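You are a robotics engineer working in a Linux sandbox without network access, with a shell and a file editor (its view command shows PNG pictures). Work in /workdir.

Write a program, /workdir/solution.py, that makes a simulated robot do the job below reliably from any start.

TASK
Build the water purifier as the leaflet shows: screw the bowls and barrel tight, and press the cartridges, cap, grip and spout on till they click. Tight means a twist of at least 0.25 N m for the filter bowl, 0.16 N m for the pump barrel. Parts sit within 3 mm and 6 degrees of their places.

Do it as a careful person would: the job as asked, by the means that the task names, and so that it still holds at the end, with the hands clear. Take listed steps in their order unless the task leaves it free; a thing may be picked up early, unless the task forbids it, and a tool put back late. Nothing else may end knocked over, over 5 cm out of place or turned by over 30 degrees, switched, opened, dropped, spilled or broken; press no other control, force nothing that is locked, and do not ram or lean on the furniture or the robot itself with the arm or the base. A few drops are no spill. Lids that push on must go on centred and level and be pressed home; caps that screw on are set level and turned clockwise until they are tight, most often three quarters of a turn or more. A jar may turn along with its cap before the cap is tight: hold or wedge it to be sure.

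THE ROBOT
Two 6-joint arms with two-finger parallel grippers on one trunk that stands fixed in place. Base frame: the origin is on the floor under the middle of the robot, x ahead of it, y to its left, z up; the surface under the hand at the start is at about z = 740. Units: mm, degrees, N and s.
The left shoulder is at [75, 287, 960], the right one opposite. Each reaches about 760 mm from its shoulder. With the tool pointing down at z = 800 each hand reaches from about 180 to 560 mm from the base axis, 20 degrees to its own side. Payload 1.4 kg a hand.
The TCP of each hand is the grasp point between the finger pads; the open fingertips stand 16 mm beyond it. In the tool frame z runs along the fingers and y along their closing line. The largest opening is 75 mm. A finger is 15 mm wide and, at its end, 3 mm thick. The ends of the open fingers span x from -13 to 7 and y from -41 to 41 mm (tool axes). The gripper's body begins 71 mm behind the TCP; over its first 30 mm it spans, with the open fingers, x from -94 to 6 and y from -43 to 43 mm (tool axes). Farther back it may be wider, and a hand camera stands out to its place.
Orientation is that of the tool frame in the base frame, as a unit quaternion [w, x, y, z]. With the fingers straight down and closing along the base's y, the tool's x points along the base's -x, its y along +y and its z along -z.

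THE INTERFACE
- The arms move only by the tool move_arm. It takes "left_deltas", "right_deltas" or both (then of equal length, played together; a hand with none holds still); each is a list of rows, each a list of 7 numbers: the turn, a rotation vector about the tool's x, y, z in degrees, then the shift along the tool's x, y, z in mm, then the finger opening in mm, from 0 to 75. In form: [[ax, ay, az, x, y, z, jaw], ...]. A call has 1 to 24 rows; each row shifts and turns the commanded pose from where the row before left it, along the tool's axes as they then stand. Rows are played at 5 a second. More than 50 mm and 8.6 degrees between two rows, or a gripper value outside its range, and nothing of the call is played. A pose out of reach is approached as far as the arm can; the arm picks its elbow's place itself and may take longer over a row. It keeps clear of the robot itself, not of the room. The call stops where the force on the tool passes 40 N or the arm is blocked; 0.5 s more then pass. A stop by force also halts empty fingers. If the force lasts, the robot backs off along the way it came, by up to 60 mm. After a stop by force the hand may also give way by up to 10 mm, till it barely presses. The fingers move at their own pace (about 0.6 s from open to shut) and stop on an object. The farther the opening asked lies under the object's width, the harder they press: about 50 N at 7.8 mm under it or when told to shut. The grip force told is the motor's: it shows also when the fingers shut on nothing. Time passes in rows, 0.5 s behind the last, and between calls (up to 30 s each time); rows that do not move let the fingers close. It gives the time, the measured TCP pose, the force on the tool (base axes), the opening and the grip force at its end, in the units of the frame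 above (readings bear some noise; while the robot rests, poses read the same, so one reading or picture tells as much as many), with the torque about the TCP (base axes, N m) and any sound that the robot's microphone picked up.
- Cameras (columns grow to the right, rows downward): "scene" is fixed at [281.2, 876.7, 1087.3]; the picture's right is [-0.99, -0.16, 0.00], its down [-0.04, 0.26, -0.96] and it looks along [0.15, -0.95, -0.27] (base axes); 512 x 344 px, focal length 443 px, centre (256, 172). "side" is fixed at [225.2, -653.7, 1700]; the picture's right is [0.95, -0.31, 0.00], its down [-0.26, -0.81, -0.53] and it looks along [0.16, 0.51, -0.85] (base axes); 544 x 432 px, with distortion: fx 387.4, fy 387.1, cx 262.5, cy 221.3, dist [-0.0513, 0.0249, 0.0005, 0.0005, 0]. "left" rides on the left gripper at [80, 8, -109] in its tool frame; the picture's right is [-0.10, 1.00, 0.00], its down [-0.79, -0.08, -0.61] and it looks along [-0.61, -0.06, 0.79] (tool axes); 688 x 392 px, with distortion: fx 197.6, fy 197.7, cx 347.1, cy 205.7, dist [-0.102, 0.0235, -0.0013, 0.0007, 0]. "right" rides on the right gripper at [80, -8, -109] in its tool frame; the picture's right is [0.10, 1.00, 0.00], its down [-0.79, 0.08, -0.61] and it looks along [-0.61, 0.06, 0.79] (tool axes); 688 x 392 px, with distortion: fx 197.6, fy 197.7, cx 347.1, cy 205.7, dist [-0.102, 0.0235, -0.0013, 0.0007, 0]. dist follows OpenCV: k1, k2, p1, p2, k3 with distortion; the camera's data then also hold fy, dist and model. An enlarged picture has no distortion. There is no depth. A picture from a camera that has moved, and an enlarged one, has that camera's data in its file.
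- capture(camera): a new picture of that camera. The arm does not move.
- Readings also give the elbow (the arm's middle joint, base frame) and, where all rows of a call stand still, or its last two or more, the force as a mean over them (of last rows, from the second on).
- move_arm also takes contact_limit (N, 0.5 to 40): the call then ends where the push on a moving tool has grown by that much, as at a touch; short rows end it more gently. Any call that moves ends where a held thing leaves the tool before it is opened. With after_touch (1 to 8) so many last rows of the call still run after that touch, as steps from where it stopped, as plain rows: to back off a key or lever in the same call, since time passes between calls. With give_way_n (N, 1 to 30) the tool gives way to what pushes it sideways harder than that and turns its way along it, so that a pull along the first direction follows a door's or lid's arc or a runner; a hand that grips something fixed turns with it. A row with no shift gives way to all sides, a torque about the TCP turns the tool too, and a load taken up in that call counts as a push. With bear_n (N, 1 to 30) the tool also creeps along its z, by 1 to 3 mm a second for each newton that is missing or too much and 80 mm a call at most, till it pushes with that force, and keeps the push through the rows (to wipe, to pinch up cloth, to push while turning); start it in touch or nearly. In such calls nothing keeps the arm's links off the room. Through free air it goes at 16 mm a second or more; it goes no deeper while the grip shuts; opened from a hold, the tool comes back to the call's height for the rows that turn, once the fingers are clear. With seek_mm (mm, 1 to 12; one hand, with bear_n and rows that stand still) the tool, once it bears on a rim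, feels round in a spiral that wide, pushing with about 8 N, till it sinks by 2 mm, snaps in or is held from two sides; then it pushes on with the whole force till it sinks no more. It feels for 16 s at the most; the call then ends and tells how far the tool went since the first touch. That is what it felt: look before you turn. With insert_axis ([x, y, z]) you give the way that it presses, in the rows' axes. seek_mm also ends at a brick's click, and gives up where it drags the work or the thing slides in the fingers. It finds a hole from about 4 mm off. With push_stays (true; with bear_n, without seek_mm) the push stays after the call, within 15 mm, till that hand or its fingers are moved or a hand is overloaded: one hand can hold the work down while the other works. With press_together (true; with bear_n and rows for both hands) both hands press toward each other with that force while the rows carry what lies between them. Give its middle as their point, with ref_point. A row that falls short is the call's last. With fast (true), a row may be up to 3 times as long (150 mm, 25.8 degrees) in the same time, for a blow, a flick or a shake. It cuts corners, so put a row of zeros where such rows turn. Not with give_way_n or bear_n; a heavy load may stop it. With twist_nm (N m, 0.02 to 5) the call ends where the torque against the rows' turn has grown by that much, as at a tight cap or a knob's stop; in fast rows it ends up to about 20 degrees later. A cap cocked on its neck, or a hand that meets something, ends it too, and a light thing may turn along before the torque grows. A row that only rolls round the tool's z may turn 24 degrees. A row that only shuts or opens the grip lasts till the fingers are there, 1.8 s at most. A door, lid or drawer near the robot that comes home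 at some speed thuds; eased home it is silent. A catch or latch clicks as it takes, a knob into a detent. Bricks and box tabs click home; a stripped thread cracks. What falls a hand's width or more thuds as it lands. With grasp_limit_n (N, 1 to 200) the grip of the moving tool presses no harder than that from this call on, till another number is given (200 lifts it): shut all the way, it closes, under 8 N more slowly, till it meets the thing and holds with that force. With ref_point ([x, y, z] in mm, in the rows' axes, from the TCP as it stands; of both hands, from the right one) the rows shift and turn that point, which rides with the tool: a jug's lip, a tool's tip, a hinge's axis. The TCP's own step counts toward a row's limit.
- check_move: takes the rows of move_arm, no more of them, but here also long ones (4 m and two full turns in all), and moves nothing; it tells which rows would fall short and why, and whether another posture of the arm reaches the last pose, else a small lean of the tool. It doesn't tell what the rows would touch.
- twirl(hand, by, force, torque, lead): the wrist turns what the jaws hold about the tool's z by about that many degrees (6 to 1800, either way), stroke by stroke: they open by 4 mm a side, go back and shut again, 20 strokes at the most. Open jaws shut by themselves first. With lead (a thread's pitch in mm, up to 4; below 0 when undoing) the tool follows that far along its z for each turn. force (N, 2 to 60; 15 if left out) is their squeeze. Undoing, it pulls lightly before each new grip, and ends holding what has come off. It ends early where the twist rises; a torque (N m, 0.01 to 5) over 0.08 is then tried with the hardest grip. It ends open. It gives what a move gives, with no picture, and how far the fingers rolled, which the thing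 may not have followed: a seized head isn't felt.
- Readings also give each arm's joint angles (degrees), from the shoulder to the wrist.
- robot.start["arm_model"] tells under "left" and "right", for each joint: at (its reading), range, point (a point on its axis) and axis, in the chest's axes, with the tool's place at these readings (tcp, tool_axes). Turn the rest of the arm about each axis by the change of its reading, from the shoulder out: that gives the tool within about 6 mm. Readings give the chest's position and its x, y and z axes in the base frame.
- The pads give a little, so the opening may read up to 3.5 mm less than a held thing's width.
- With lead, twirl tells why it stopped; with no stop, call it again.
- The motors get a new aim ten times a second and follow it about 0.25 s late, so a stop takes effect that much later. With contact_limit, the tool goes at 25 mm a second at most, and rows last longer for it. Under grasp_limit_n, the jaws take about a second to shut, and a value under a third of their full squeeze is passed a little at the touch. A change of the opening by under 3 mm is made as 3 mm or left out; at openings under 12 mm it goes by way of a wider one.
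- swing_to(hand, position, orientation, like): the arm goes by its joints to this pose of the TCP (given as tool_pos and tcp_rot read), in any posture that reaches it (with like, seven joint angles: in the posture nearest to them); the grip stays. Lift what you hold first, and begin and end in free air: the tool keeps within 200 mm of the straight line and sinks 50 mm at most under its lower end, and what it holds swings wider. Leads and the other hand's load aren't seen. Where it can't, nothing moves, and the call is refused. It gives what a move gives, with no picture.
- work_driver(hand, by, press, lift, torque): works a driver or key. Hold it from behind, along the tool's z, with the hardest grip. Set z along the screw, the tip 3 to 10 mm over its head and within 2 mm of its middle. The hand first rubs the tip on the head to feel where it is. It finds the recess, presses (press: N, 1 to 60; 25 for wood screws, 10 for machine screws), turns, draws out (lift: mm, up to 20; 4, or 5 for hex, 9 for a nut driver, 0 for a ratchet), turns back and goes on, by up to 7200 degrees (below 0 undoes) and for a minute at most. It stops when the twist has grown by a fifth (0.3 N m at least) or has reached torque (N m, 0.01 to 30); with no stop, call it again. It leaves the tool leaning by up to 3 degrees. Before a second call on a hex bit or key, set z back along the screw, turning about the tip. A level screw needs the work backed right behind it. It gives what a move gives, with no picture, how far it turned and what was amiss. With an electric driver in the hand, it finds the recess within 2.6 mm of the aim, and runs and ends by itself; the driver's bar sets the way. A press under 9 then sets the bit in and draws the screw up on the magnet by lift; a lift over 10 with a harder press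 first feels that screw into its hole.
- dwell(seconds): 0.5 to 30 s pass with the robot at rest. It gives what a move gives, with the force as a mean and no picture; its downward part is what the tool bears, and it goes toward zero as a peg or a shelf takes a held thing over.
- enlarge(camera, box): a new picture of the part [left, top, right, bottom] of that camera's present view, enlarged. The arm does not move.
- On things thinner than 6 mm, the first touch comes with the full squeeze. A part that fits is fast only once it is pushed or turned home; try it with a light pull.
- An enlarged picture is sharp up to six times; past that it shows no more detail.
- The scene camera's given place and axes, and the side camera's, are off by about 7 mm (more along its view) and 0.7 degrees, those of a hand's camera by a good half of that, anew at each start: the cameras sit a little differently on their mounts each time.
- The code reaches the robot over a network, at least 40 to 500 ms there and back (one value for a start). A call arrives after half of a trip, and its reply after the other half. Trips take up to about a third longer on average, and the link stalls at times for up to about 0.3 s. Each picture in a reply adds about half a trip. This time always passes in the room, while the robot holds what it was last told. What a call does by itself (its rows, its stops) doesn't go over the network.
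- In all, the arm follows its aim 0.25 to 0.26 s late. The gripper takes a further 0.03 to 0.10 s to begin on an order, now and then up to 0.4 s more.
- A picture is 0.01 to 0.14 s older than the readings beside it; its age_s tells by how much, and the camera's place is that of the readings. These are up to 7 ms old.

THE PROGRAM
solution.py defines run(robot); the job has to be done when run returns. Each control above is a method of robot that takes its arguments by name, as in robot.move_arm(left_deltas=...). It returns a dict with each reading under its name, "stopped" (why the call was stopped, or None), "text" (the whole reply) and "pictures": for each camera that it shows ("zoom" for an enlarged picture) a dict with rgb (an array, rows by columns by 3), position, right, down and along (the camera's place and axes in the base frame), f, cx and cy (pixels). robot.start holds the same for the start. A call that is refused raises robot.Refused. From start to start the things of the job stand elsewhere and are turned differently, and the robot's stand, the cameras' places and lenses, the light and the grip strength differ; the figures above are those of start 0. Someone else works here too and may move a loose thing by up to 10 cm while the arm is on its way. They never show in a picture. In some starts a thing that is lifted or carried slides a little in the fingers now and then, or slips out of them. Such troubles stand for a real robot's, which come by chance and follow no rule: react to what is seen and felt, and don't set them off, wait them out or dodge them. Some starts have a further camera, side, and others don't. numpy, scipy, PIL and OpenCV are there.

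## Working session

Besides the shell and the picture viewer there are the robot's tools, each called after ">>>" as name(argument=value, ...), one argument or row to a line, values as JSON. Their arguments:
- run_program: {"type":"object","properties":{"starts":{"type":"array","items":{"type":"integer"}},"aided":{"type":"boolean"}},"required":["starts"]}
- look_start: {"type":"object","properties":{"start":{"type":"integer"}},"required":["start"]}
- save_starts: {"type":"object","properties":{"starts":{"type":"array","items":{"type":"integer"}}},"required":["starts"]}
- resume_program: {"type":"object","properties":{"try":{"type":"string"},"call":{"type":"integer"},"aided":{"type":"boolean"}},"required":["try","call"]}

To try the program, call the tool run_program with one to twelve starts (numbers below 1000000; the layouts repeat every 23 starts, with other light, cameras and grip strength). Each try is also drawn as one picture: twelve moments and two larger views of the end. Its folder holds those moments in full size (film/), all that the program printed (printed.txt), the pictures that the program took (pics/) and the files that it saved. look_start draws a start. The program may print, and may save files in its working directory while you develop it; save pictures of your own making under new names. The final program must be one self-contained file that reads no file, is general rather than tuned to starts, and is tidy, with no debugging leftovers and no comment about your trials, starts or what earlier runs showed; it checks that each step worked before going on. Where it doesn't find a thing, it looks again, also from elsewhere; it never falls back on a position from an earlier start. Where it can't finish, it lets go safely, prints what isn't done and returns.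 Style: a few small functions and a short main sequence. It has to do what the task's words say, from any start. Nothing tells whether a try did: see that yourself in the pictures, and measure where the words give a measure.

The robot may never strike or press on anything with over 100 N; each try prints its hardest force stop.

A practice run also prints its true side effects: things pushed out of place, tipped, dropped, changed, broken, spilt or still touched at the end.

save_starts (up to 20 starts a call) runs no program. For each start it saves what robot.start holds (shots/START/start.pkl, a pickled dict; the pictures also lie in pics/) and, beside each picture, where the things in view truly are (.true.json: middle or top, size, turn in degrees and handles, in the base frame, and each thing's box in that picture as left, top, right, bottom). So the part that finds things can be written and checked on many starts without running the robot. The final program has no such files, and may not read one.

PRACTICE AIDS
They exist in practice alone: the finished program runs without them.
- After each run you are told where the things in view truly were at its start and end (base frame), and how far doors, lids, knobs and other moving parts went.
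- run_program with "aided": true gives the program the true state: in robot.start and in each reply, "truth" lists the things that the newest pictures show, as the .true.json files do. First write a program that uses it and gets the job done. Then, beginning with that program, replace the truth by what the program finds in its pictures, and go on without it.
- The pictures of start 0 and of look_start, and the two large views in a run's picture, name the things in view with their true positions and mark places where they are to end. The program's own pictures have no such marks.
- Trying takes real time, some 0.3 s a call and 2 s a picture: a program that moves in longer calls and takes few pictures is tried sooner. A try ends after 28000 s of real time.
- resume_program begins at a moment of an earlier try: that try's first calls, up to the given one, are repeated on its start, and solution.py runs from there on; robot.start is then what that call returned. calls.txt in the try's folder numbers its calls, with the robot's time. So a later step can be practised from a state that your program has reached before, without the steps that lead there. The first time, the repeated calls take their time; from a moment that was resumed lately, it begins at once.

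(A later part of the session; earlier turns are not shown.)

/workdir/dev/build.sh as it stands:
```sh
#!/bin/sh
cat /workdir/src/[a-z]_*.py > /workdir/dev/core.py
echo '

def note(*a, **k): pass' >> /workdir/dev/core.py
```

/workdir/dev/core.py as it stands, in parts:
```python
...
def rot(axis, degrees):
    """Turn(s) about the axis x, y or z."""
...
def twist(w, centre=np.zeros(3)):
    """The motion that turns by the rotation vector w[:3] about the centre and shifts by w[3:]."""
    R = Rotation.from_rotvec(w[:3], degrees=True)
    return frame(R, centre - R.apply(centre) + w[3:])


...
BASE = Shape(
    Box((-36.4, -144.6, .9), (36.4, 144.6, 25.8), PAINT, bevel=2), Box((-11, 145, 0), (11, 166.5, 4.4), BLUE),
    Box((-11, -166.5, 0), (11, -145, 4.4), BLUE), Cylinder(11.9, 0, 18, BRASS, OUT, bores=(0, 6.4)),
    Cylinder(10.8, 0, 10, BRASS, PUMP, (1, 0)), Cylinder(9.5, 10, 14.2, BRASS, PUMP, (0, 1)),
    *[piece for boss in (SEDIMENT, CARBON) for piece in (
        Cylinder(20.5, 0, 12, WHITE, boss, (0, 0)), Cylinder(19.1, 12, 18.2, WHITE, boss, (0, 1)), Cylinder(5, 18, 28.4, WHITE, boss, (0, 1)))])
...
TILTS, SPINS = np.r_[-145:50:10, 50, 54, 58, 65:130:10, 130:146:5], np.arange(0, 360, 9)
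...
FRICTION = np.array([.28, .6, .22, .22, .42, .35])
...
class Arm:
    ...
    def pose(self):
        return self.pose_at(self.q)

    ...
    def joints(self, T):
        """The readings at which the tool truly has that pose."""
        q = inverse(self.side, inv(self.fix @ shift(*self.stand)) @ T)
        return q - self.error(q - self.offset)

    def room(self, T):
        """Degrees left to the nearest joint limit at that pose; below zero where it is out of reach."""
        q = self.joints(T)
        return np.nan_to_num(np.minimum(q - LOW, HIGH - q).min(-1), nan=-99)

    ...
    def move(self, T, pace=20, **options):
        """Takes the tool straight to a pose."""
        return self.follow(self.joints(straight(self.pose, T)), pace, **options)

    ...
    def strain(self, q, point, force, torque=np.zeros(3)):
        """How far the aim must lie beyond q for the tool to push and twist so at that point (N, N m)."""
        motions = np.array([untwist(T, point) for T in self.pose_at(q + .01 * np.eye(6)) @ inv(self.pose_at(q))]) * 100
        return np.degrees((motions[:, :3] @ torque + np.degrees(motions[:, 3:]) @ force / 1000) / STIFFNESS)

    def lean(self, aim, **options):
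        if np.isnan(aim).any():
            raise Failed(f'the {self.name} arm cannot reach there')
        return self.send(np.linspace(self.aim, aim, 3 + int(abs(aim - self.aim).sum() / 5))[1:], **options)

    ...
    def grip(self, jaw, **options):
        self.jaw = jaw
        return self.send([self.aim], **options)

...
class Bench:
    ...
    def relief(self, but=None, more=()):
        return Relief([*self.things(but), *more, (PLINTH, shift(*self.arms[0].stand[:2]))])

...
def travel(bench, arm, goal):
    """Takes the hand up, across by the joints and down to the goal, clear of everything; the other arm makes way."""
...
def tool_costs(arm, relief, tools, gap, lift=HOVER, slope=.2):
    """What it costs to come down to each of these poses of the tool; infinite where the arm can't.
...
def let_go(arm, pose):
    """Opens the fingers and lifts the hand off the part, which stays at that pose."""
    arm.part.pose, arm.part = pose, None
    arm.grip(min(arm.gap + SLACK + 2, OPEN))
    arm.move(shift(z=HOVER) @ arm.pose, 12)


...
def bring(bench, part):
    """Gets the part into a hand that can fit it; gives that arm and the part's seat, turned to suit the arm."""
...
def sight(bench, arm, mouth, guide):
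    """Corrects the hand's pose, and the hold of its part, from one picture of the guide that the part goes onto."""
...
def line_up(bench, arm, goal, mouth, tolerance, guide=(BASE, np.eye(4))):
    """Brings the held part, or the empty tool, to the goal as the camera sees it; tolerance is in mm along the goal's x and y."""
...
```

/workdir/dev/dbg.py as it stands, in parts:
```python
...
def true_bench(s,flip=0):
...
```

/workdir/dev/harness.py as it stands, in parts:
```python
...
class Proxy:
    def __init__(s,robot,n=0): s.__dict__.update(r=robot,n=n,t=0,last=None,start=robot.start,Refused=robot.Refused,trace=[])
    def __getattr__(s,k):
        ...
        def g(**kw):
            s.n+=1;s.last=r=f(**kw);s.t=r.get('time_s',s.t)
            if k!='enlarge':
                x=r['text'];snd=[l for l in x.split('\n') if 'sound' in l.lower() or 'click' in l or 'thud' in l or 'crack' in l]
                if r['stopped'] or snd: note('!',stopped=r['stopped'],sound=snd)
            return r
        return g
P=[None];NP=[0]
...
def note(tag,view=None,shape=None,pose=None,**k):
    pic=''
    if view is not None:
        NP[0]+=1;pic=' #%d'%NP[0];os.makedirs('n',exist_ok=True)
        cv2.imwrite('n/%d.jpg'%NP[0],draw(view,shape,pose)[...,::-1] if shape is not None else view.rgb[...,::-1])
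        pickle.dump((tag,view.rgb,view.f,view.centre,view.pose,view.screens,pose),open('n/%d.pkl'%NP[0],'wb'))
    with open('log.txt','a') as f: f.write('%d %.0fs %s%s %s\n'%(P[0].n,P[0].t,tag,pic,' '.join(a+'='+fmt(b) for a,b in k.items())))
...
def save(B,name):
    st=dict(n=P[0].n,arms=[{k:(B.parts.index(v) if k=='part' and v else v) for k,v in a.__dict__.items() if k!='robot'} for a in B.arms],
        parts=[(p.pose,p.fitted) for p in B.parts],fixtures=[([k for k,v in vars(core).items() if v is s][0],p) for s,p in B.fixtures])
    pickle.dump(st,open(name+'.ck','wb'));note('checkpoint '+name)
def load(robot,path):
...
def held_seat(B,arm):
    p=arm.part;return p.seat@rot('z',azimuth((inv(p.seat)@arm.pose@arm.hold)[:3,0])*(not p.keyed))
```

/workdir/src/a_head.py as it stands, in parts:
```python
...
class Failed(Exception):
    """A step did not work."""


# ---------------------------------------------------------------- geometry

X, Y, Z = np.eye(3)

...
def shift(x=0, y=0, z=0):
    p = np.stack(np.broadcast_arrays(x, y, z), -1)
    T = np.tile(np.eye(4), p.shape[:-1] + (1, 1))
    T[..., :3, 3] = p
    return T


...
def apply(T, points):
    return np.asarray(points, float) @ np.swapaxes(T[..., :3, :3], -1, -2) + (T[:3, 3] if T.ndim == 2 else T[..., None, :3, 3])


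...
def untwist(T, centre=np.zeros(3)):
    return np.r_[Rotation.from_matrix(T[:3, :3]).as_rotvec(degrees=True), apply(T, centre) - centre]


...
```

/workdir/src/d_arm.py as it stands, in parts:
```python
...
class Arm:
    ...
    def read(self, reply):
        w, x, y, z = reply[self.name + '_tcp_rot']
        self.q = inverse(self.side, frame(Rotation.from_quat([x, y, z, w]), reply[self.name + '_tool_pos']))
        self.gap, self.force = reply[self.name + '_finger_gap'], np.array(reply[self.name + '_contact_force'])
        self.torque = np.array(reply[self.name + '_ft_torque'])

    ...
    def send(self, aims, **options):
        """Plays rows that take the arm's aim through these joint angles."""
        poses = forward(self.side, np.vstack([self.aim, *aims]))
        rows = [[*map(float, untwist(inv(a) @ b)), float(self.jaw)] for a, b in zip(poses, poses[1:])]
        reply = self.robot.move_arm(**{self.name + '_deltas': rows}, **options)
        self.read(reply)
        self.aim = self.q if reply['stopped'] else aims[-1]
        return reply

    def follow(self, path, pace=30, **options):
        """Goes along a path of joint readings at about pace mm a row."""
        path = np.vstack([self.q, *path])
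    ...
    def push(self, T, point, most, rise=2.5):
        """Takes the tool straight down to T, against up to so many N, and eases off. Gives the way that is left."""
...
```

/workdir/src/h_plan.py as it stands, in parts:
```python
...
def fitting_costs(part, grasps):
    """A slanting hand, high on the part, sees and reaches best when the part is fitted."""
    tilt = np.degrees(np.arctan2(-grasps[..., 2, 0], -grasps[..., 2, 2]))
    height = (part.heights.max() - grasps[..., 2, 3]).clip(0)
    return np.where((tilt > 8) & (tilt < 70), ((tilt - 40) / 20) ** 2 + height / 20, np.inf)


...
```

View /workdir/tmp/m1.png

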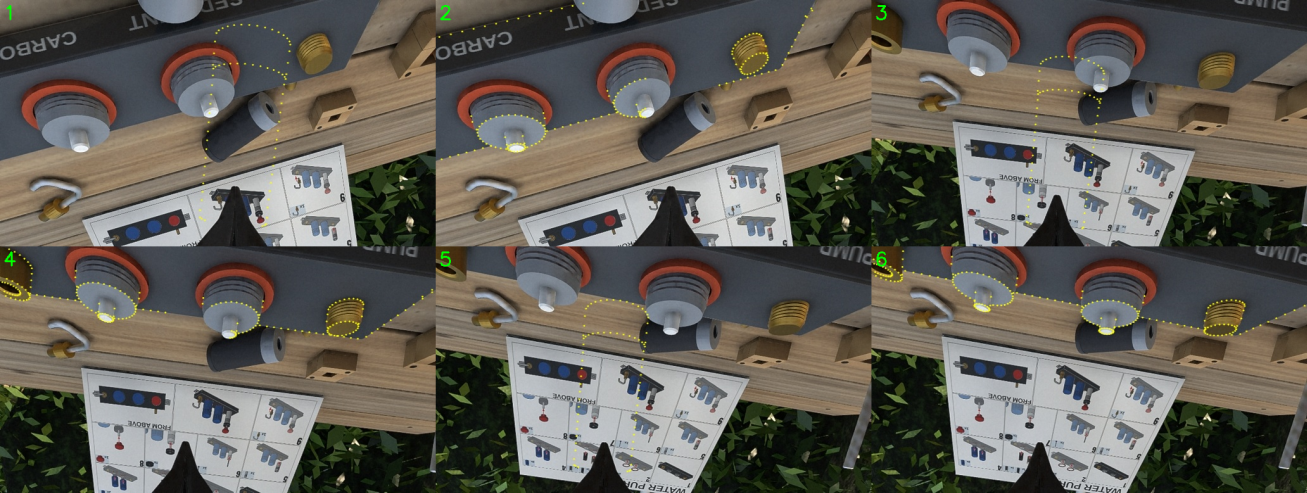

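View /workdir/runs/027_start0/film.png

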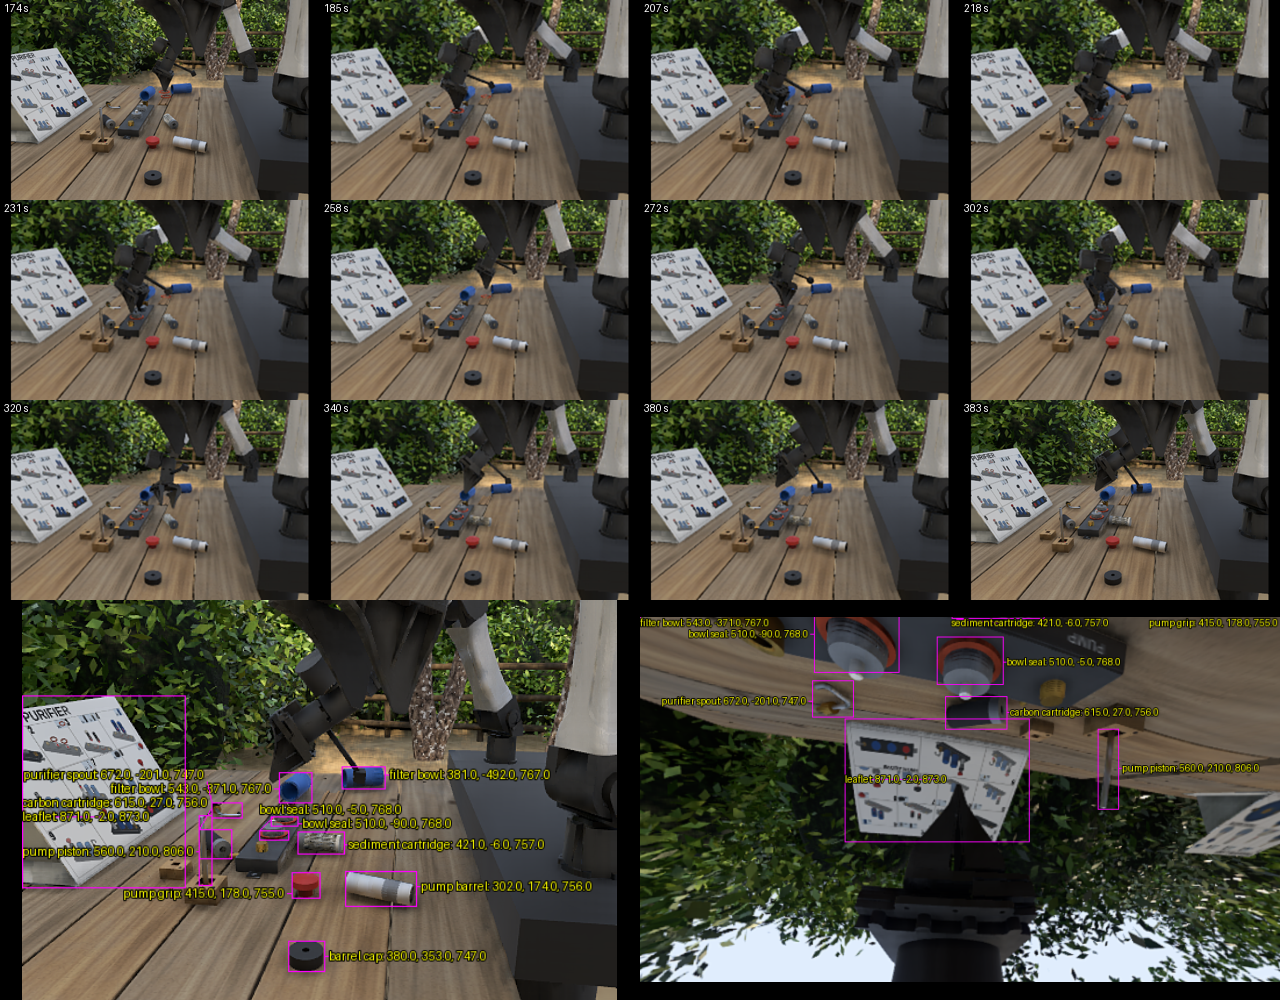

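```bash
cd /workdir && python3 - <<'E'
import re
p='src/a_head.py';s=open(p).read()
s=s.replace('''    """A step did not work."""
''','''    """A step did not work."""


class Lost(Failed):
    """The part is no longer in the fingers."""
''')
open(p,'w').write(s)
p='src/d_arm.py';s=open(p).read()
s=s.replace('''        self.aim = self.q if reply['stopped'] else aims[-1]
        return reply
''','''        self.aim = self.q if reply['stopped'] else aims[-1]
        if self.part and self.gap < 2:
            raise Lost(f'the {self.part.name} slipped out of the fingers')
        return reply
''')
open(p,'w').write(s)
p='src/h_plan.py';s=open(p).read()
s=s.replace("np.where((tilt > 8) & (tilt < 70), ((tilt - 40) / 20) ** 2 + height / 20, np.inf)","np.where((tilt > 8) & (tilt < 56), ((tilt - 32) / 14) ** 2 + height / 20, np.inf)")
open(p,'w').write(s)
p='dev/harness.py';s=open(p).read()
s=s.replace("            return r\n        return g","            if r.get('truth'): s.truth={**s.truth,**{(t['name'],i):t for n in {t['name'] for t in r['truth']} for i,t in enumerate(x for x in r['truth'] if x['name']==n)}}\n            return r\n        return g")
s=s.replace("trace=[])","trace=[],truth={})")
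s+='''
def tell(name):
    for k,t in P[0].truth.items():
        if name in k[0]: note('TRUTH',**{a:b for a,b in t.items() if a!='box'})
'''
open(p,'w').write(s)
E
sh dev/build.sh
cat > solution.py <<'E'
import sys; sys.path.insert(0,'/workdir/dev')
from harness import *
@guarded
def run(robot):
    B=load(robot,'026_start0/done1')
    for part in B.parts[2:4]:
        arm,seat=bring(B,part)
        travel(B,arm,shift(z=part.entry+18)@seat@inv(arm.hold));save(B,'over%d'%B.parts.index(part))
        mouth = apply(seat, part.entry * Z)
        line_up(B, arm, shift(z=part.entry + 3) @ seat, mouth, .7);tell(part.name)
        for most in (5, 30):
            left = arm.push(shift(z=-3) @ seat @ inv(arm.hold), mouth, most)
            sight(B, arm, mouth, (BASE, np.eye(4)))
            off=untwist(arm.pose @ arm.hold @ inv(seat), seat[:3, 3])
            note('pushed', off=off);tell(part.name)
            if off[5]>8: return
        let_go(arm,seat);part.fitted=True
        save(B,'done%d'%B.parts.index(part))
E
```

```text
(no output)
```

>>> resume_program(
  try="026_start0",
  call=198,
  aided=true,
)

```text
start 0: the program ran to its end; ended at 549 s after 160 calls; force stops 0; side effects: none; picture: runs/028_start0/film.png
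truly, at the start (base frame, mm): bowl seal middle [450.0, -288.0, 752.0], turned -90.0 degrees; bowl seal middle [450.0, -372.0, 752.0], turned -90.0 degrees; pump piston middle [560.0, 210.0, 806.0], turned -90.0 degrees; sediment cartridge middle [383.0, -9.0, 756.0], turned -63.0 degrees; carbon cartridge middle [615.0, 27.0, 756.0], turned -49.0 degrees; filter bowl middle [381.0, -492.0, 767.0], turned 25.0 degrees; filter bowl middle [543.0, -371.0, 767.0], turned 85.0 degrees; pump barrel middle [302.0, 174.0, 756.0], turned -18.0 degrees; barrel cap middle [380.0, 353.0, 747.0], turned 163.0 degrees; pump grip middle [415.0, 178.0, 755.0], turned -10.0 degrees; purifier spout middle [672.0, -201.0, 747.0], turned -150.0 degrees
truly, at the end (base frame, mm): bowl seal middle [510.0, -5.0, 768.0], turned -70.0 degrees; bowl seal middle [510.0, -91.0, 768.0], turned -47.0 degrees; pump piston middle [560.0, 210.0, 806.0], turned -90.0 degrees; sediment cartridge middle [511.0, -6.0, 824.0], turned -178.0 degrees; carbon cartridge middle [511.0, -90.0, 825.0], turned -164.0 degrees; filter bowl middle [381.0, -492.0, 767.0], turned 25.0 degrees; filter bowl middle [543.0, -371.0, 767.0], turned 85.0 degrees; pump barrel middle [302.0, 174.0, 756.0], turned -18.0 degrees; barrel cap middle [380.0, 353.0, 747.0], turned 163.0 degrees; pump grip middle [415.0, 178.0, 755.0], turned -10.0 degrees; purifier spout middle [672.0, -201.0, 747.0], turned -150.0 degrees; leaflet middle [871.0, -2.0, 873.0], turned -90.0 degrees
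```

```bash
cd /workdir && cat runs/028_start0/log.txt | cut -c1-220
```

```text
198 0s grasp part=sediment cartridge cost=13.92 arm=right hold=0 askew=0 gap=46.50 tilt=-55.00
201 330s look_again #1 score=0.77 off=[0.3 0.2 0.3 -0.8 3.6 2.6]
204 333s look_again #2 score=0.42 off=[-0.3 -0.1 0.0 -1.8 2.5 -0.5]
205 335s at grasp off=[-0.2 -0.2 0.1 -0.4 0.9 -0.4] stopped=None
206 336s gripped gap=31.20 width=32.50
208 338s hold #3 met=0.81 off=[0.3 -0.3 0.5 2.0 -0.3 -2.4]
210 343s hold #4 met=0.92 off=[-0.0 0.1 -0.0 0.1 0.1 -0.0]
212 346s push F=0 left=4.85 at=[-0.1 -0.2 0.1 0.5 -0.6] read=[-0.1 -0.2 1.7]
213 347s push F=0.12 left=4.70 at=[-0.3 -0.3 0.1 0.8 -1.0] read=[-0.6 -0.7 2.4]
214 348s push F=1.00 left=4.75 at=[-0.4 -0.6 0.3 1.2 -0.8] read=[-0.6 1.0 2.4]
215 349s set down off=[0.2 -1.5 0.5 2.9 -0.4 1.1]
217 352s grasp part=sediment cartridge cost=6.75 arm=left hold=0 askew=0 gap=46.50 tilt=35.00
221 366s look_again #5 score=0.47 off=[-0.5 0.2 -0.0 2.6 -4.2 -0.6]
224 368s look_again #6 score=0.38 off=[-0.2 0.1 -0.0 0.3 -0.1 0.6]
225 370s at grasp off=[0.2 0.3 -0.2 3.7 -2.1 1.4] stopped=None
226 371s gripped gap=30.90 width=32.50
228 373s hold #7 met=0.83 off=[-0.0 -1.1 0.0 -2.0 0.2 -0.3]
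229 376s checkpoint over2 
231 378s hold #8 met=0.82 off=[-0.0 -0.1 0.0 -0.0 -0.0 -0.1]
231 378s sight #9 met=0.72 off=[0.1 -0.0 -0.1 -0.1 -1.5 -0.0]
231 378s line up off=[0.1 -0.3 0.3 0.0 1.0 2.5]
233 381s hold #10 met=0.82 off=[-0.0 0.0 0.0 0.1 -0.0 -0.0]
233 381s sight #11 met=0.74 off=[-0.0 -0.1 -0.1 0.8 -1.1 1.1]
233 381s line up off=[-0.0 0.5 -0.2 -2.7 1.3 -2.1]
235 383s hold #12 met=0.83 off=[0.0 0.0 -0.0 0.0 0.0 -0.0]
235 383s sight #13 met=0.73 off=[0.0 0.1 0.1 -0.6 1.3 -0.7]
235 383s line up off=[0.0 -0.1 0.1 0.8 0.8 -1.1]
237 386s hold #14 met=0.75 off=[-0.0 -0.1 0.0 -0.0 -0.0 0.0]
237 386s sight #15 met=0.73 off=[0.0 0.0 0.0 -0.0 -0.3 -0.2]
237 386s line up off=[0.0 -0.0 0.0 -0.9 0.5 0.1]
239 389s hold #16 met=0.81 off=[0.0 0.0 -0.0 -0.0 -0.0 -0.0]
239 389s sight #17 met=0.72 off=[-0.0 0.0 -0.0 0.2 0.0 0.5]
239 389s line up off=[0.1 0.1 -0.2 -1.0 0.1 -2.0]
239 389s TRUTH name=sediment cartridge centre=[509.0, -5.0, 835.0] size=[33.0, 33.0, 80.0] yaw=-179.00 tilt=2 foot_top_z=[795.0, 876.0]
240 390s push F=0 left=11.47 at=[-0.1 0.1 -0.1 0.2 -0.5] read=[-1.9 2.5 0.8]
241 391s push F=0.00 left=11.18 at=[0.0 0.0 -0.1 0.5 -0.3] read=[-0.6 0.8 1.7]
242 392s push F=2.21 left=9.14 at=[-0.1 -0.1 -0.1 0.8 0.1] read=[-3.1 2.1 5.0]
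243 393s push F=2.67 left=9.20 at=[-0.2 -0.3 -0.1 1.0 -0.2] read=[1.6 -1.0 6.3]
244 394s push F=5.00 left=8.47 at=[-0.1 -0.2 0.1 1.2 -0.1] read=[0.4 -0.1 4.9]
245 395s push F=5.00 left=8.17 at=[-0.1 -0.2 0.1 1.2 -0.1] read=[-1.0 1.5 6.7]
247 396s hold #18 met=0.81 off=[-0.0 0.1 0.0 0.0 0.1 -0.0]
247 396s sight #19 met=0.70 off=[-0.0 0.1 0.0 -0.2 0.5 -0.6]
247 396s pushed off=[0.1 -0.2 -0.2 0.4 -0.4 5.8]
247 396s TRUTH name=sediment cartridge centre=[511.0, -6.0, 830.0] size=[33.0, 33.0, 80.0] yaw=-179.00 tilt=1 foot_top_z=[790.0, 871.0]
248 398s push F=0 left=8.62 at=[0.1 -0.1 0.0 1.1 -0.4] read=[-2.6 1.5 1.2]
249 399s push F=2.28 left=8.76 at=[-0.0 -0.1 -0.1 1.3 -0.0] read=[-2.6 0.9 4.0]
250 400s push F=4.78 left=8.92 at=[-0.1 -0.3 0.0 1.7 0.0] read=[0.1 -0.5 6.2]
251 401s push F=7.28 left=7.92 at=[-0.0 -0.2 0.1 2.1 0.8] read=[-3.5 1.7 10.6]
252 402s push F=8.79 left=7.78 at=[0.0 -0.4 -0.1 1.7 -0.2] read=[-1.8 0.8 9.6]
253 403s push F=11.15 left=7.36 at=[-0.0 -0.4 -0.0 2.0 -0.6] read=[0.2 0.5 14.1]
254 404s push F=13.22 left=6.76 at=[0.0 -0.3 0.2 2.5 0.5] read=[-1.3 -0.1 14.3]
255 405s push F=15.12 left=5.69 at=[0.2 -0.2 0.1 0.7 -0.1] read=[-4.5 1.9 17.0]
256 406s push F=16.55 left=2.50 at=[0.2 -0.1 0.1 1.0 -0.2] read=[-1.4 0.5 18.4]
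257 407s push F=15.87 left=2.30 at=[0.2 -0.1 0.1 0.8 -0.2] read=[-2.0 1.6 18.2]
258 408s push F=18.16 left=0.95 at=[0.3 -0.0 0.1 0.2 1.0] read=[-0.4 2.0 20.7]
259 409s push F=19.31 left=0.44 at=[0.3 0.2 0.1 -0.2 1.8] read=[-2.1 1.7 21.6]
260 410s push F=21.31 left=0.01 at=[0.4 0.1 0.2 0.3 2.2] read=[-2.5 0.6 23.9]
261 411s push F=23.38 left=-3.93 at=[0.6 0.4 0.1 -1.3 2.1] read=[-1.4 0.8 24.1]
263 413s hold #20 met=0.71 off=[0.1 0.2 -0.0 0.2 -0.1 -0.1]
263 413s sight #21 met=0.67 off=[0.0 0.0 0.0 0.7 0.4 -0.2]
263 413s pushed off=[0.2 -0.1 0.1 0.2 -0.2 0.0]
263 413s TRUTH name=sediment cartridge centre=[511.0, -6.0, 824.0] size=[33.0, 33.0, 80.0] yaw=-178.00 tilt=1 foot_top_z=[784.0, 865.0]
265 416s checkpoint done2 
265 416s grasp part=carbon cartridge cost=20.76 arm=left hold=2 askew=0 gap=46.50 tilt=130.00
267 422s look_again #22 score=0.66 off=[0.0 0.0 0.1 2.5 2.4 1.1]
270 425s look_again #23 score=0.47 off=[-0.0 -0.0 -0.4 -1.5 -2.7 1.1]
271 427s at grasp off=[-0.3 -0.5 -0.1 -4.0 2.4 -1.1] stopped=None
272 428s gripped gap=30.90 width=32.50
274 429s hold #24 met=0.81 off=[-0.3 0.2 -0.3 0.2 -0.5 0.3]
278 442s hold #25 met=0.81 off=[0.0 0.1 0.0 -0.0 0.1 0.0]
280 445s push F=0 left=7.35 at=[-0.1 0.0 0.2 0.2 -0.4] read=[-0.7 2.3 0.9]
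281 446s push F=1.00 left=7.15 at=[-0.1 -0.0 0.2 0.4 -0.6] read=[-2.6 3.4 3.3]
282 447s set down off=[-0.2 -0.0 -0.0 -3.3 0.2 0.7]
284 450s grasp part=carbon cartridge cost=13.02 arm=right hold=0 askew=0 gap=46.50 tilt=65.00
288 462s look_again #26 score=0.77 off=[0.1 0.0 0.4 -1.6 7.3 -0.8]
291 464s look_again #27 score=0.75 off=[0.1 0.0 0.1 0.1 -0.4 -0.1]
292 466s at grasp off=[-0.3 -0.4 0.2 -1.0 0.2 1.0] stopped=None
293 468s gripped gap=31.50 width=32.50
295 470s hold #28 met=0.82 off=[0.1 0.3 -0.2 -0.1 -0.1 -0.2]
298 478s hold #29 met=0.84 off=[0.0 -0.1 -0.1 -0.1 -0.1 0.3]
300 480s push F=0 left=6.81 at=[-0.1 0.4 0.1 -1.8 0.4] read=[0.5 -1.4 1.4]
301 482s push F=0.00 left=5.07 at=[0.0 -0.0 0.1 -0.5 0.9] read=[0.6 -0.1 0.8]
302 482s push F=0.76 left=5.05 at=[0.5 -0.4 0.2 0.7 2.4] read=[0.1 0.1 3.9]
303 484s push F=1.00 left=5.13 at=[0.5 -0.4 0.1 0.7 2.5] read=[0.0 0.1 3.6]
304 484s set down off=[-0.3 -0.8 0.2 3.4 1.1 1.4]
306 487s grasp part=carbon cartridge cost=6.74 arm=right hold=0 askew=0 gap=46.50 tilt=35.00
308 490s look_again #30 score=0.73 off=[0.3 0.1 -0.0 0.9 2.2 -0.9]
311 492s look_again #31 score=0.78 off=[0.0 0.1 0.1 -0.2 -0.4 0.4]
312 494s at grasp off=[-0.2 0.1 0.1 2.9 0.8 0.2] stopped=None
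313 495s gripped gap=31.20 width=32.50
315 497s hold #32 met=0.83 off=[-0.1 -0.9 0.0 -2.0 0.3 0.1]
316 501s checkpoint over3 
318 504s hold #33 met=0.90 off=[0.0 -0.0 -0.0 -0.1 0.1 -0.1]
318 504s sight #34 met=0.69 off=[0.0 0.3 -0.2 1.0 -1.1 0.0]
318 504s line up off=[-0.6 0.1 -0.2 -4.4 -2.3 -0.1]
320 506s hold #35 met=0.91 off=[0.0 -0.1 -0.0 0.0 0.0 -0.0]
320 506s sight #36 met=0.66 off=[0.0 0.0 -0.0 -0.2 0.2 -0.2]
320 506s line up off=[0.2 -0.2 0.1 1.8 1.6 0.2]
322 509s hold #37 met=0.90 off=[-0.0 -0.0 0.0 0.0 0.0 -0.0]
322 509s sight #38 met=0.67 off=[-0.0 0.0 0.0 0.0 -0.0 0.1]
322 509s line up off=[0.1 -0.2 -0.2 1.0 0.8 0.8]
324 511s hold #39 met=0.93 off=[0.0 -0.0 -0.0 0.0 -0.0 -0.0]
324 511s sight #40 met=0.68 off=[-0.0 0.0 -0.0 0.0 -0.0 0.1]
324 511s line up off=[-0.3 -0.1 -0.0 -0.6 -0.9 -0.4]
326 514s hold #41 met=0.93 off=[0.0 -0.1 -0.0 -0.0 0.0 -0.0]
326 514s sight #42 met=0.68 off=[-0.0 -0.0 0.0 -0.2 -0.0 -0.2]
326 514s line up off=[0.1 0.1 0.0 -2.3 -0.1 0.1]
328 516s hold #43 met=0.91 off=[0.0 0.0 -0.0 0.0 -0.0 0.0]
328 516s sight #44 met=0.67 off=[0.0 -0.0 0.0 0.1 0.2 -0.0]
328 516s line up off=[0.1 -0.1 0.2 1.6 0.1 0.7]
330 519s hold #45 met=0.92 off=[0.0 0.0 -0.0 0.1 -0.0 -0.0]
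330 519s sight #46 met=0.67 off=[-0.0 0.0 -0.0 -0.2 -0.5 0.1]
330 519s line up off=[0.0 0.0 -0.2 0.6 -1.0 -0.5]
332 522s hold #47 met=0.93 off=[-0.0 -0.0 0.0 -0.0 -0.0 -0.0]
332 522s sight #48 met=0.67 off=[0.0 0.0 0.0 0.4 0.3 -0.0]
332 522s line up off=[0.1 0.1 0.1 -0.2 -0.8 -0.1]
332 522s TRUTH name=carbon cartridge centre=[510.0, -91.0, 838.0] size=[33.0, 33.0, 80.0] yaw=-164.00 tilt=1 foot_top_z=[797.0, 878.0]
333 523s push F=0 left=13.60 at=[-0.0 0.3 0.2 -1.1 -0.8] read=[-2.8 -1.4 -0.4]
334 524s push F=0.15 left=12.15 at=[-0.1 0.3 0.3 -0.9 0.8] read=[-5.2 -1.0 -0.6]
335 525s push F=1.20 left=11.63 at=[0.1 0.3 0.4 0.4 0.8] read=[1.1 0.4 2.1]
336 526s push F=3.19 left=10.84 at=[0.1 0.3 0.4 0.6 1.0] read=[-1.3 -0.1 2.6]
337 527s push F=4.89 left=10.27 at=[0.1 0.3 0.5 0.2 1.8] read=[-1.3 -0.1 3.6]
338 528s push F=5.00 left=10.20 at=[0.1 0.3 0.5 0.4 1.7] read=[-0.1 -1.2 4.5]
340 529s hold #49 met=0.90 off=[0.0 -0.1 -0.0 -0.1 0.0 0.1]
340 529s sight #50 met=0.67 off=[-0.1 -0.0 0.1 -1.0 1.5 0.3]
340 529s pushed off=[0.1 0.4 0.2 0.8 0.3 6.8]
340 529s TRUTH name=carbon cartridge centre=[511.0, -90.0, 832.0] size=[33.0, 33.0, 80.0] yaw=-164.00 tilt=1 foot_top_z=[791.0, 872.0]
341 531s push F=0 left=9.84 at=[0.1 0.3 0.5 1.1 0.6] read=[-2.9 -0.8 0.4]
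342 532s push F=2.50 left=9.90 at=[0.2 0.3 0.4 1.2 0.5] read=[-0.8 0.3 1.9]
343 533s push F=5.00 left=10.24 at=[0.1 0.2 0.5 1.3 1.1] read=[2.5 1.2 4.1]
344 534s push F=7.50 left=9.66 at=[0.2 0.4 0.5 1.3 0.6] read=[-2.6 -1.0 7.2]
345 535s push F=9.41 left=8.65 at=[0.1 0.4 0.5 1.7 0.9] read=[-1.0 0.2 9.9]
346 536s push F=10.90 left=8.27 at=[0.2 0.2 0.4 1.3 1.3] read=[1.0 0.6 12.6]
347 537s push F=13.03 left=8.08 at=[0.2 0.3 0.4 1.6 0.5] read=[0.2 -1.0 13.3]
348 538s push F=15.34 left=7.54 at=[-0.0 0.3 0.4 0.8 0.3] read=[-0.7 -0.8 15.6]
349 539s push F=17.29 left=6.76 at=[-0.1 0.6 0.4 0.6 -0.4] read=[-3.5 -1.4 18.7]
350 540s push F=19.02 left=5.10 at=[-0.3 0.8 0.6 -1.2 -0.9] read=[0.1 -0.9 20.0]
351 541s push F=19.86 left=2.09 at=[-0.2 0.9 0.6 -1.4 -0.4] read=[-1.7 -0.4 19.7]
352 542s push F=19.35 left=1.55 at=[-0.3 0.9 0.5 -1.7 -0.6] read=[-2.2 -0.2 20.2]
353 543s push F=21.31 left=1.00 at=[-0.3 1.0 0.6 -1.7 -1.1] read=[-2.0 -0.6 22.2]
354 544s push F=23.26 left=-2.33 at=[-0.6 1.4 0.5 -2.1 -1.8] read=[-0.9 0.0 25.0]
356 546s hold #51 met=0.88 off=[-0.0 -0.1 0.0 -0.1 0.0 -0.0]
356 546s sight #52 met=0.66 off=[0.1 0.0 0.0 0.4 -0.6 -0.4]
356 546s pushed off=[-0.2 0.9 0.3 0.7 0.4 -0.1]
356 546s TRUTH name=carbon cartridge centre=[511.0, -90.0, 825.0] size=[33.0, 33.0, 80.0] yaw=-164.00 tilt=2 foot_top_z=[784.0, 865.0]
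358 549s checkpoint done3 
```

```bash
cd /workdir
python3 - <<'E'
p='/workdir/dev/harness.py';s=open(p).read()
s=s.replace("""snd=[l for l in x.split('\\n') if 'sound' in l.lower() or 'click' in l or 'thud' in l or 'crack' in l]
""","""snd=[l for l in x.split('\\n') if l.strip() and not l.startswith(('left_','right_','time_s','chest'))]
                if s.verbose: note('TEXT',x=repr(x),keys=list(r))
""").replace("trace=[],","trace=[],verbose=False,")
open(p,'w').write(s)
E
cat > dev/t_stroke.py <<'E'
from harness import *
for s in (0,1,2,3,5,8,10,14):
    B=true_bench(s)
    for i,p in enumerate(B.parts[:7]):
        if i>=4:
            rel=B.relief(p);out=[]
            for arm in B.arms:
              for h in (0,1):
                az=np.arange(-180,180,5);best=[]
                for tilt in (15,25,35,45,54):
                    k=list(TILTS).index(tilt)
                    c=tool_costs(arm,rel,p.seat@rot('z',az)@p.grasps[h,k,0],p.widths[h]+14,5) if p.clear[h,k,0] else az*np.inf
                    best.append(int(np.isfinite(c).sum()*5))
                out.append(best)
            print(s,B.arms[0].stand[:2],p.name,out)
        p.pose=p.seat
E
cd dev && python3 t_stroke.py
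```

```text
0 [-512.   30.] bowl [[0, 105, 135, 145, 145], [0, 100, 130, 145, 145], [0, 120, 140, 150, 150], [0, 110, 140, 145, 150]]
0 [-512.   30.] bowl [[0, 0, 70, 105, 95], [0, 0, 70, 105, 120], [195, 185, 175, 175, 140], [175, 175, 175, 165, 165]]
0 [-512.   30.] barrel [[185, 175, 170, 155, 125], [170, 170, 170, 155, 155], [0, 0, 85, 90, 55], [0, 0, 85, 90, 95]]
1 [-512.  -70.] bowl [[200, 185, 175, 175, 165], [185, 175, 175, 165, 165], [0, 0, 65, 105, 120], [0, 0, 65, 105, 115]]
1 [-512.  -70.] bowl [[0, 120, 140, 150, 125], [0, 120, 140, 150, 150], [0, 105, 135, 145, 130], [0, 95, 130, 140, 145]]
1 [-512.  -70.] barrel [[225, 205, 195, 170, 130], [225, 205, 185, 170, 170], [0, 0, 0, 35, 25], [0, 0, 0, 40, 65]]
2 [-562.   30.] bowl [[0, 0, 85, 115, 125], [0, 0, 85, 115, 125], [0, 0, 95, 115, 125], [0, 0, 95, 115, 125]]
2 [-562.   30.] bowl [[0, 0, 0, 70, 70], [0, 0, 0, 70, 95], [0, 110, 140, 145, 125], [0, 100, 130, 140, 150]]
2 [-562.   30.] barrel [[0, 100, 130, 140, 125], [0, 95, 130, 140, 145], [0, 0, 0, 75, 45], [0, 0, 0, 75, 85]]
3 [-512. -170.] bowl [[225, 210, 190, 180, 175], [225, 200, 190, 180, 170], [0, 0, 0, 0, 60], [0, 0, 0, 0, 60]]
3 [-512. -170.] bowl [[210, 190, 180, 170, 145], [200, 180, 180, 170, 170], [0, 0, 40, 90, 110], [0, 0, 40, 90, 110]]
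3 [-512. -170.] barrel [[225, 215, 200, 170, 125], [225, 215, 195, 170, 165], [0, 0, 0, 0, 0], [0, 0, 0, 0, 0]]
5 [-512.   80.] bowl [[0, 0, 100, 120, 130], [0, 0, 100, 120, 130], [140, 160, 165, 165, 160], [120, 155, 160, 160, 160]]
5 [-512.   80.] bowl [[0, 0, 0, 75, 70], [0, 0, 0, 75, 100], [225, 195, 185, 175, 150], [215, 195, 185, 175, 165]]
5 [-512.   80.] barrel [[35, 140, 150, 145, 125], [0, 135, 150, 145, 145], [0, 85, 125, 105, 70], [0, 80, 125, 105, 105]]
8 [-512.   30.] bowl [[0, 105, 135, 145, 145], [0, 100, 130, 145, 145], [0, 120, 140, 150, 150], [0, 110, 140, 145, 150]]
8 [-512.   30.] bowl [[0, 0, 70, 105, 95], [0, 0, 70, 105, 120], [195, 185, 175, 175, 140], [175, 175, 175, 165, 165]]
8 [-512.   30.] barrel [[185, 175, 170, 155, 125], [170, 170, 170, 155, 155], [0, 0, 85, 90, 55], [0, 0, 85, 90, 95]]
10 [-512.  130.] bowl [[0, 0, 50, 100, 115], [0, 0, 50, 100, 115], [210, 190, 180, 175, 170], [190, 180, 175, 170, 165]]
10 [-512.  130.] bowl [[0, 0, 0, 0, 40], [0, 0, 0, 0, 70], [225, 210, 195, 180, 150], [225, 200, 190, 180, 170]]
10 [-512.  130.] barrel [[0, 85, 125, 130, 125], [0, 80, 125, 130, 130], [35, 140, 150, 120, 80], [0, 135, 150, 120, 120]]
14 [-512.   30.] bowl [[0, 105, 135, 145, 145], [0, 100, 130, 145, 145], [0, 120, 140, 150, 150], [0, 110, 140, 145, 150]]
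14 [-512.   30.] bowl [[0, 0, 70, 105, 95], [0, 0, 70, 105, 120], [195, 185, 175, 175, 140], [175, 175, 175, 165, 165]]
14 [-512.   30.] barrel [[185, 175, 170, 155, 125], [170, 170, 170, 155, 155], [0, 0, 85, 90, 55], [0, 0, 85, 90, 95]]
```

```bash
cd /workdir && cat > solution.py <<'E'
import sys; sys.path.insert(0,'/workdir/dev')
from harness import *
def turn(B,arm,seat,by,force,step=10):
    point=apply(seat,88*Z);T=arm.pose;bias=arm.aim-arm.q
    for a in np.arange(step,by+1,step):
        z=arm.pose[2,3]-T[2,3]
        goal=twist([0,0,-a,0,0,z],point)@T
        if arm.room(goal)<2: break
        q=arm.joints(goal)
        r=arm.lean(q+np.sign(q-arm.q)*FRICTION*.7+arm.strain(q,point,-force*Z))
        w=untwist(arm.pose@inv(T),point)
        note('turn',a=a,w=w,f=arm.force,tz=arm.torque[2])
        if r['stopped'] or w[2]+a>4: return True
@guarded
def run(robot):
    B=load(robot,'028_start0/over3');part=B.parts[3];arm=B.arms[1];seat=held_seat(B,arm)
    mouth = apply(seat, part.entry * Z)
    line_up(B, arm, shift(z=part.entry + 3) @ seat, mouth, 1)
    left = arm.push(shift(z=-20) @ seat @ inv(arm.hold), mouth, 28)
    P[0].verbose=True;arm.grip(0);P[0].verbose=False
    sight(B, arm, mouth, (BASE, np.eye(4)));tell(part.name)
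    let_go(arm,seat);part.fitted=True
    save(B,'done3')
    part=B.parts[4]
    arm,seat=bring(B,part)
    travel(B,arm,shift(z=part.entry+18)@seat@inv(arm.hold));save(B,'over4')
    mouth = apply(seat, part.entry * Z)
    line_up(B, arm, shift(z=part.entry + 3) @ seat, mouth, 2.5);tell('bowl')
    arm.move(shift(z=35)@seat@inv(arm.hold),10)
    mouth = apply(seat, 14 * Z)
    line_up(B, arm, shift(z=18) @ seat, mouth, 1.2);tell('bowl');save(B,'low4')
    arm.push(shift(z=-6) @ seat @ inv(arm.hold), mouth, 5)
    sight(B, arm, mouth, (BASE, np.eye(4)));tell('filter')
    note('pushed', off=untwist(arm.pose @ arm.hold @ inv(seat), seat[:3, 3]));save(B,'on4')
    turn(B,arm,seat,180,4)
    sight(B, arm, mouth, (BASE, np.eye(4)));tell('filter')
    note('turned', off=untwist(arm.pose @ arm.hold @ inv(seat), seat[:3, 3]));save(B,'turned4')
E
```

```text
(no output)
```

>>> resume_program(
  try="028_start0",
  call=316,
  aided=true,
)

```text
start 0: the program ran to its end; ended at 539 s after 29 calls; force stops 0; side effects: none; picture: runs/029_start0/film.png
truly, at the start (base frame, mm): bowl seal middle [450.0, -288.0, 752.0], turned -90.0 degrees; bowl seal middle [450.0, -372.0, 752.0], turned -90.0 degrees; pump piston middle [560.0, 210.0, 806.0], turned -90.0 degrees; sediment cartridge middle [383.0, -9.0, 756.0], turned -63.0 degrees; carbon cartridge middle [615.0, 27.0, 756.0], turned -49.0 degrees; filter bowl middle [381.0, -492.0, 767.0], turned 25.0 degrees; filter bowl middle [543.0, -371.0, 767.0], turned 85.0 degrees; pump barrel middle [302.0, 174.0, 756.0], turned -18.0 degrees; barrel cap middle [380.0, 353.0, 747.0], turned 163.0 degrees; pump grip middle [415.0, 178.0, 755.0], turned -10.0 degrees; purifier spout middle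 [672.0, -201.0, 747.0], turned -150.0 degrees
truly, at the end (base frame, mm): bowl seal middle [510.0, -5.0, 768.0], turned -70.0 degrees; bowl seal middle [510.0, -91.0, 768.0], turned -47.0 degrees; pump piston middle [560.0, 210.0, 806.0], turned -90.0 degrees; sediment cartridge middle [511.0, -6.0, 824.0], turned -178.0 degrees; carbon cartridge middle [511.0, -90.0, 824.0], turned -165.0 degrees; filter bowl middle [381.0, -492.0, 767.0], turned 25.0 degrees; filter bowl middle [543.0, -371.0, 767.0], turned 85.0 degrees; pump barrel middle [302.0, 174.0, 756.0], turned -18.0 degrees; barrel cap middle [380.0, 353.0, 747.0], turned 163.0 degrees; pump grip middle [415.0, 178.0, 755.0], turned -10.0 degrees; purifier spout middle [672.0, -201.0, 747.0], turned -150.0 degrees; leaflet middle [871.0, -2.0, 873.0], turned -90.0 degrees
EXC ^^^^^^^^^^^^^^^^^^^^^^^^^^^^^^^^^^^^^^^^^^^^^^^^^
  File "/workdir/dev/core.py", line 801, in travel
    raise Failed(f'the {arm.name} arm has no free way')
core.Failed: the right arm has no free way
```

```bash
cd /workdir && grep -v "hold #\|sight #" runs/029_start0/log.txt | cut -c1-1200
```

```text
317 509s ! stopped=None sound=["right joints allow a turn about the tool's z of: [120.0, -120.0]"]
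318 509s line up off=[0.7 0.8 -0.2 2.3 3.3 -1.3]
319 512s ! stopped=None sound=["right joints allow a turn about the tool's z of: [120.0, -120.0]"]
320 512s line up off=[0.3 0.0 -0.1 -1.0 -0.1 -1.4]
321 513s ! stopped=None sound=["right joints allow a turn about the tool's z of: [120.0, -120.0]"]
321 513s push F=0 left=29.27 at=[-0.1 0.2 0.1 -0.3 -0.5] read=[-3.4 -1.3 -1.2]
322 514s ! stopped=None sound=["right joints allow a turn about the tool's z of: [120.0, -120.0]"]
322 514s push F=0.13 left=28.11 at=[-0.1 0.2 0.1 -0.8 -0.3] read=[-1.6 -0.1 0.5]
323 515s ! stopped=None sound=["right joints allow a turn about the tool's z of: [120.0, -120.0]"]
323 515s push F=1.47 left=27.01 at=[0.0 0.4 0.5 -0.3 -0.5] read=[-5.4 -2.3 2.2]
324 516s ! stopped=None sound=["right joints allow a turn about the tool's z of: [120.0, -120.0]"]
324 516s push F=2.87 left=27.11 at=[-0.0 0.3 0.4 -0.2 -0.4] read=[-2.5 -1.1 1.5]
325 517s ! stopped=None sound=["right joints allow a turn about the tool's z of: [120.0, -120.0]"]
325 517s push F=5.37 left=26.22 at=[-0.1 0.3 0.3 0.1 0.1] read=[-2.0 -0.2 3.9]
326 518s ! stopped=None sound=["right joints allow a turn about the tool's z of: [120.0, -120.0]"]
326 518s push F=6.98 left=25.88 at=[-0.1 0.2 0.3 0.2 -0.3] read=[-0.8 0.1 7.2]
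327 519s ! stopped=None sound=["right joints allow a turn about the tool's z of: [120.0, -120.0]"]
327 519s push F=9.14 left=24.80 at=[-0.1 0.3 0.4 0.3 -0.2] read=[-3.8 -0.1 9.5]
328 520s ! stopped=None sound=["right joints allow a turn about the tool's z of: [120.0, -120.0]"]
328 520s push F=10.56 left=24.95 at=[-0.1 0.4 0.4 0.5 -0.1] read=[-1.3 -0.2 10.7]
329 521s ! stopped=None sound=["right joints allow a turn about the tool's z of: [120.0, -120.0]"]
329 521s push F=13.06 left=24.08 at=[-0.2 0.7 0.6 -0.6 -0.5] read=[-2.2 -1.7 12.5]
330 522s ! stopped=None sound=["right joints allow a turn about the tool's z of: [120.0, -120.0]"]
330 522s push F=14.69 left=24.07 at=[-0.2 0.5 0.5 -0.1 -0.4] read=[-0.7 -0.3 15.6]
331 523s ! stopped=None sound=["right joints allow a turn about the tool's z of: [120.0, -120.0]"]
331 523s push F=17.19 left=23.42 at=[-0.3 0.7 0.7 -1.6 1.4] read=[-1.2 -1.8 18.1]
332 524s ! stopped=None sound=["right joints allow a turn about the tool's z of: [120.0, -120.0]"]
332 524s push F=19.03 left=21.89 at=[-0.2 0.9 0.5 -2.1 -1.1] read=[0.5 1.2 19.4]
333 525s ! stopped=None sound=["right joints allow a turn about the tool's z of: [120.0, -120.0]", 'heard: snap']
333 525s push F=20.01 left=17.91 at=[-0.5 1.2 0.7 -2.9 -0.1] read=[-0.5 0.3 21.1]
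334 526s ! stopped=None sound=["right joints allow a turn about the tool's z of: [120.0, -120.0]"]
334 526s push F=18.52 left=17.74 at=[-0.4 1.1 0.6 -2.7 -1.2] read=[-1.3 -0.1 21.6]
335 527s ! stopped=None sound=["right joints allow a turn about the tool's z of: [120.0, -120.0]"]
335 527s push F=20.85 left=17.93 at=[-0.5 1.1 0.4 -2.6 -1.5] read=[-1.0 0.4 23.1]
336 528s ! stopped=None sound=["right joints allow a turn about the tool's z of: [120.0, -120.0]"]
336 528s push F=23.35 left=13.81 at=[-0.7 1.4 0.4 -3.4 -2.3] read=[-0.1 0.7 23.9]
337 529s ! stopped=None sound=["right joints allow a turn about the tool's z of: [120.0, -120.0]"]
337 529s push F=21.73 left=13.27 at=[-0.7 1.5 0.5 -3.8 -1.7] read=[-1.9 -1.4 24.9]
338 530s ! stopped=None sound=["right joints allow a turn about the tool's z of: [120.0, -120.0]"]
338 530s push F=23.69 left=13.25 at=[-0.7 1.5 0.5 -3.9 -1.6] read=[-3.1 -1.7 25.8]
339 531s ! stopped=None sound=["right joints allow a turn about the tool's z of: [120.0, -120.0]"]
339 531s push F=26.17 left=13.63 at=[-0.6 1.4 0.5 -3.6 -1.4] read=[-1.1 -0.6 29.0]
340 532s ! stopped=None sound=["right joints allow a turn about the tool's z of: [120.0, -120.0]"]
340 532s push F=28.00 left=13.93 at=[-0.6 1.3 0.5 -3.6 -1.9] read=[-0.3 0.1 31.6]
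341 534s ! stopped=None sound=["right joints allow a turn about the tool's z of: [120.0, -120.0]"]
342 535s TEXT x="time_s: 535.3\nleft_tool_pos: [300.0, 437.5, 1067.0]\nleft_tcp_rot: [0.146, -0.26, 0.954, 0.03]\nleft_contact_force: [2.8, 1.2, 1.2]\nleft_mean force: [1.58, 0.82, 1.62]\nleft_ft_torque: [0.02, -0.01, -0.03]\nleft_finger_gap: 47.1\nleft_grip_force: 0.1\nleft_joint angles: [-30.5, -2.0, 0.0, 85.9, 79.0, 88.9, 0.2]\nleft_elbow: [69.2, 304.9, 1224.0]\nright_tool_pos: [502.8, -98.8, 847.8]\nright_tcp_rot: [0.269, -0.2, 0.941, 0.052]\nright_contact_force: [-4.2, -1.2, 1.2]\nright_mean force: [-4.04, -1.02, 1.07]\nright_ft_torque: [-0.02, -0.04, -0.1]\nright_finger_gap: 31.5\nright_grip_force: 49.8\nright_joint angles: [24.7, 33.9, 0.0, 94.1, 20.1, 91.0, 0.5]\nright_elbow: [211.9, -230.1, 1179.0]\nright joints allow a turn about the tool's z of: [120.0, -120.0]\nchest position: [-0.0, 0.1, 960.2]\nchest axes: [[1.0, 0.0, 0.0001], [0.0, 1.0, 0.0], [-0.0001, 0.0, 1.0]]" keys=['stopped', 'text', 'time_s', 'left_tool_pos', 'left_tcp_rot', 'left_contact_force', 'left_mean force', 'left_ft_torque', 'left_finger_gap', 'left_grip_force', 'left_joint angles', 'left_elbow', 'right_tool_pos', 'right_tcp_rot', 'right_contact_force', 'right_mean force', 'right_ft_torque', 'right_fing
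342 535s ! stopped=None sound=["right joints allow a turn about the tool's z of: [120.0, -120.0]"]
343 535s TRUTH name=carbon cartridge centre=[511.0, -90.0, 824.0] size=[33.0, 33.0, 80.0] yaw=-165.00 tilt=1 foot_top_z=[784.0, 865.0]
344 537s ! stopped=None sound=["right joints allow a turn about the tool's z of: [120.0, -120.0]"]
345 539s ! stopped=None sound=["right joints allow a turn about the tool's z of: [120.0, -120.0]"]
345 539s checkpoint done3 
345 539s grasp part=bowl cost=10.90 arm=right hold=0 askew=0 gap=68 tilt=75.00
345 539s EXC  call last):
  File "/workdir/dev/harness.py", line 50, in run
    try: f(robot)
         ~^^^^^^^
  File "solution.py", line 25, in run
    arm,seat=bring(B,part)
             ~~~~~^^^^^^^^
  File "/workdir/dev/core.py", line 1114, in bring
    if pick_up(bench, part, grasp):
       ~~~~~~~^^^^^^^^^^^^^^^^^^^^
  File "/workdir/dev/core.py", line 1067, in pick_up
    travel(bench, arm, shift(z=HOVER) @ turned(part, grasp.hold, grasp.askew) @ grasp.tool)
    ~~~~~~^^^^^^^^^^^^^^^^^^^^^^^^^^^^^^^^^^^^^^^^^^^^^^^^^^^^^^^^^^^^^^^^^^^^^^^^^^^^^^^^^
  File "/workdir/dev/core.py", line 801, in travel
    raise Failed(f'the {arm.name} arm has no free way')
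core.Failed: the right arm has no free way
 
```

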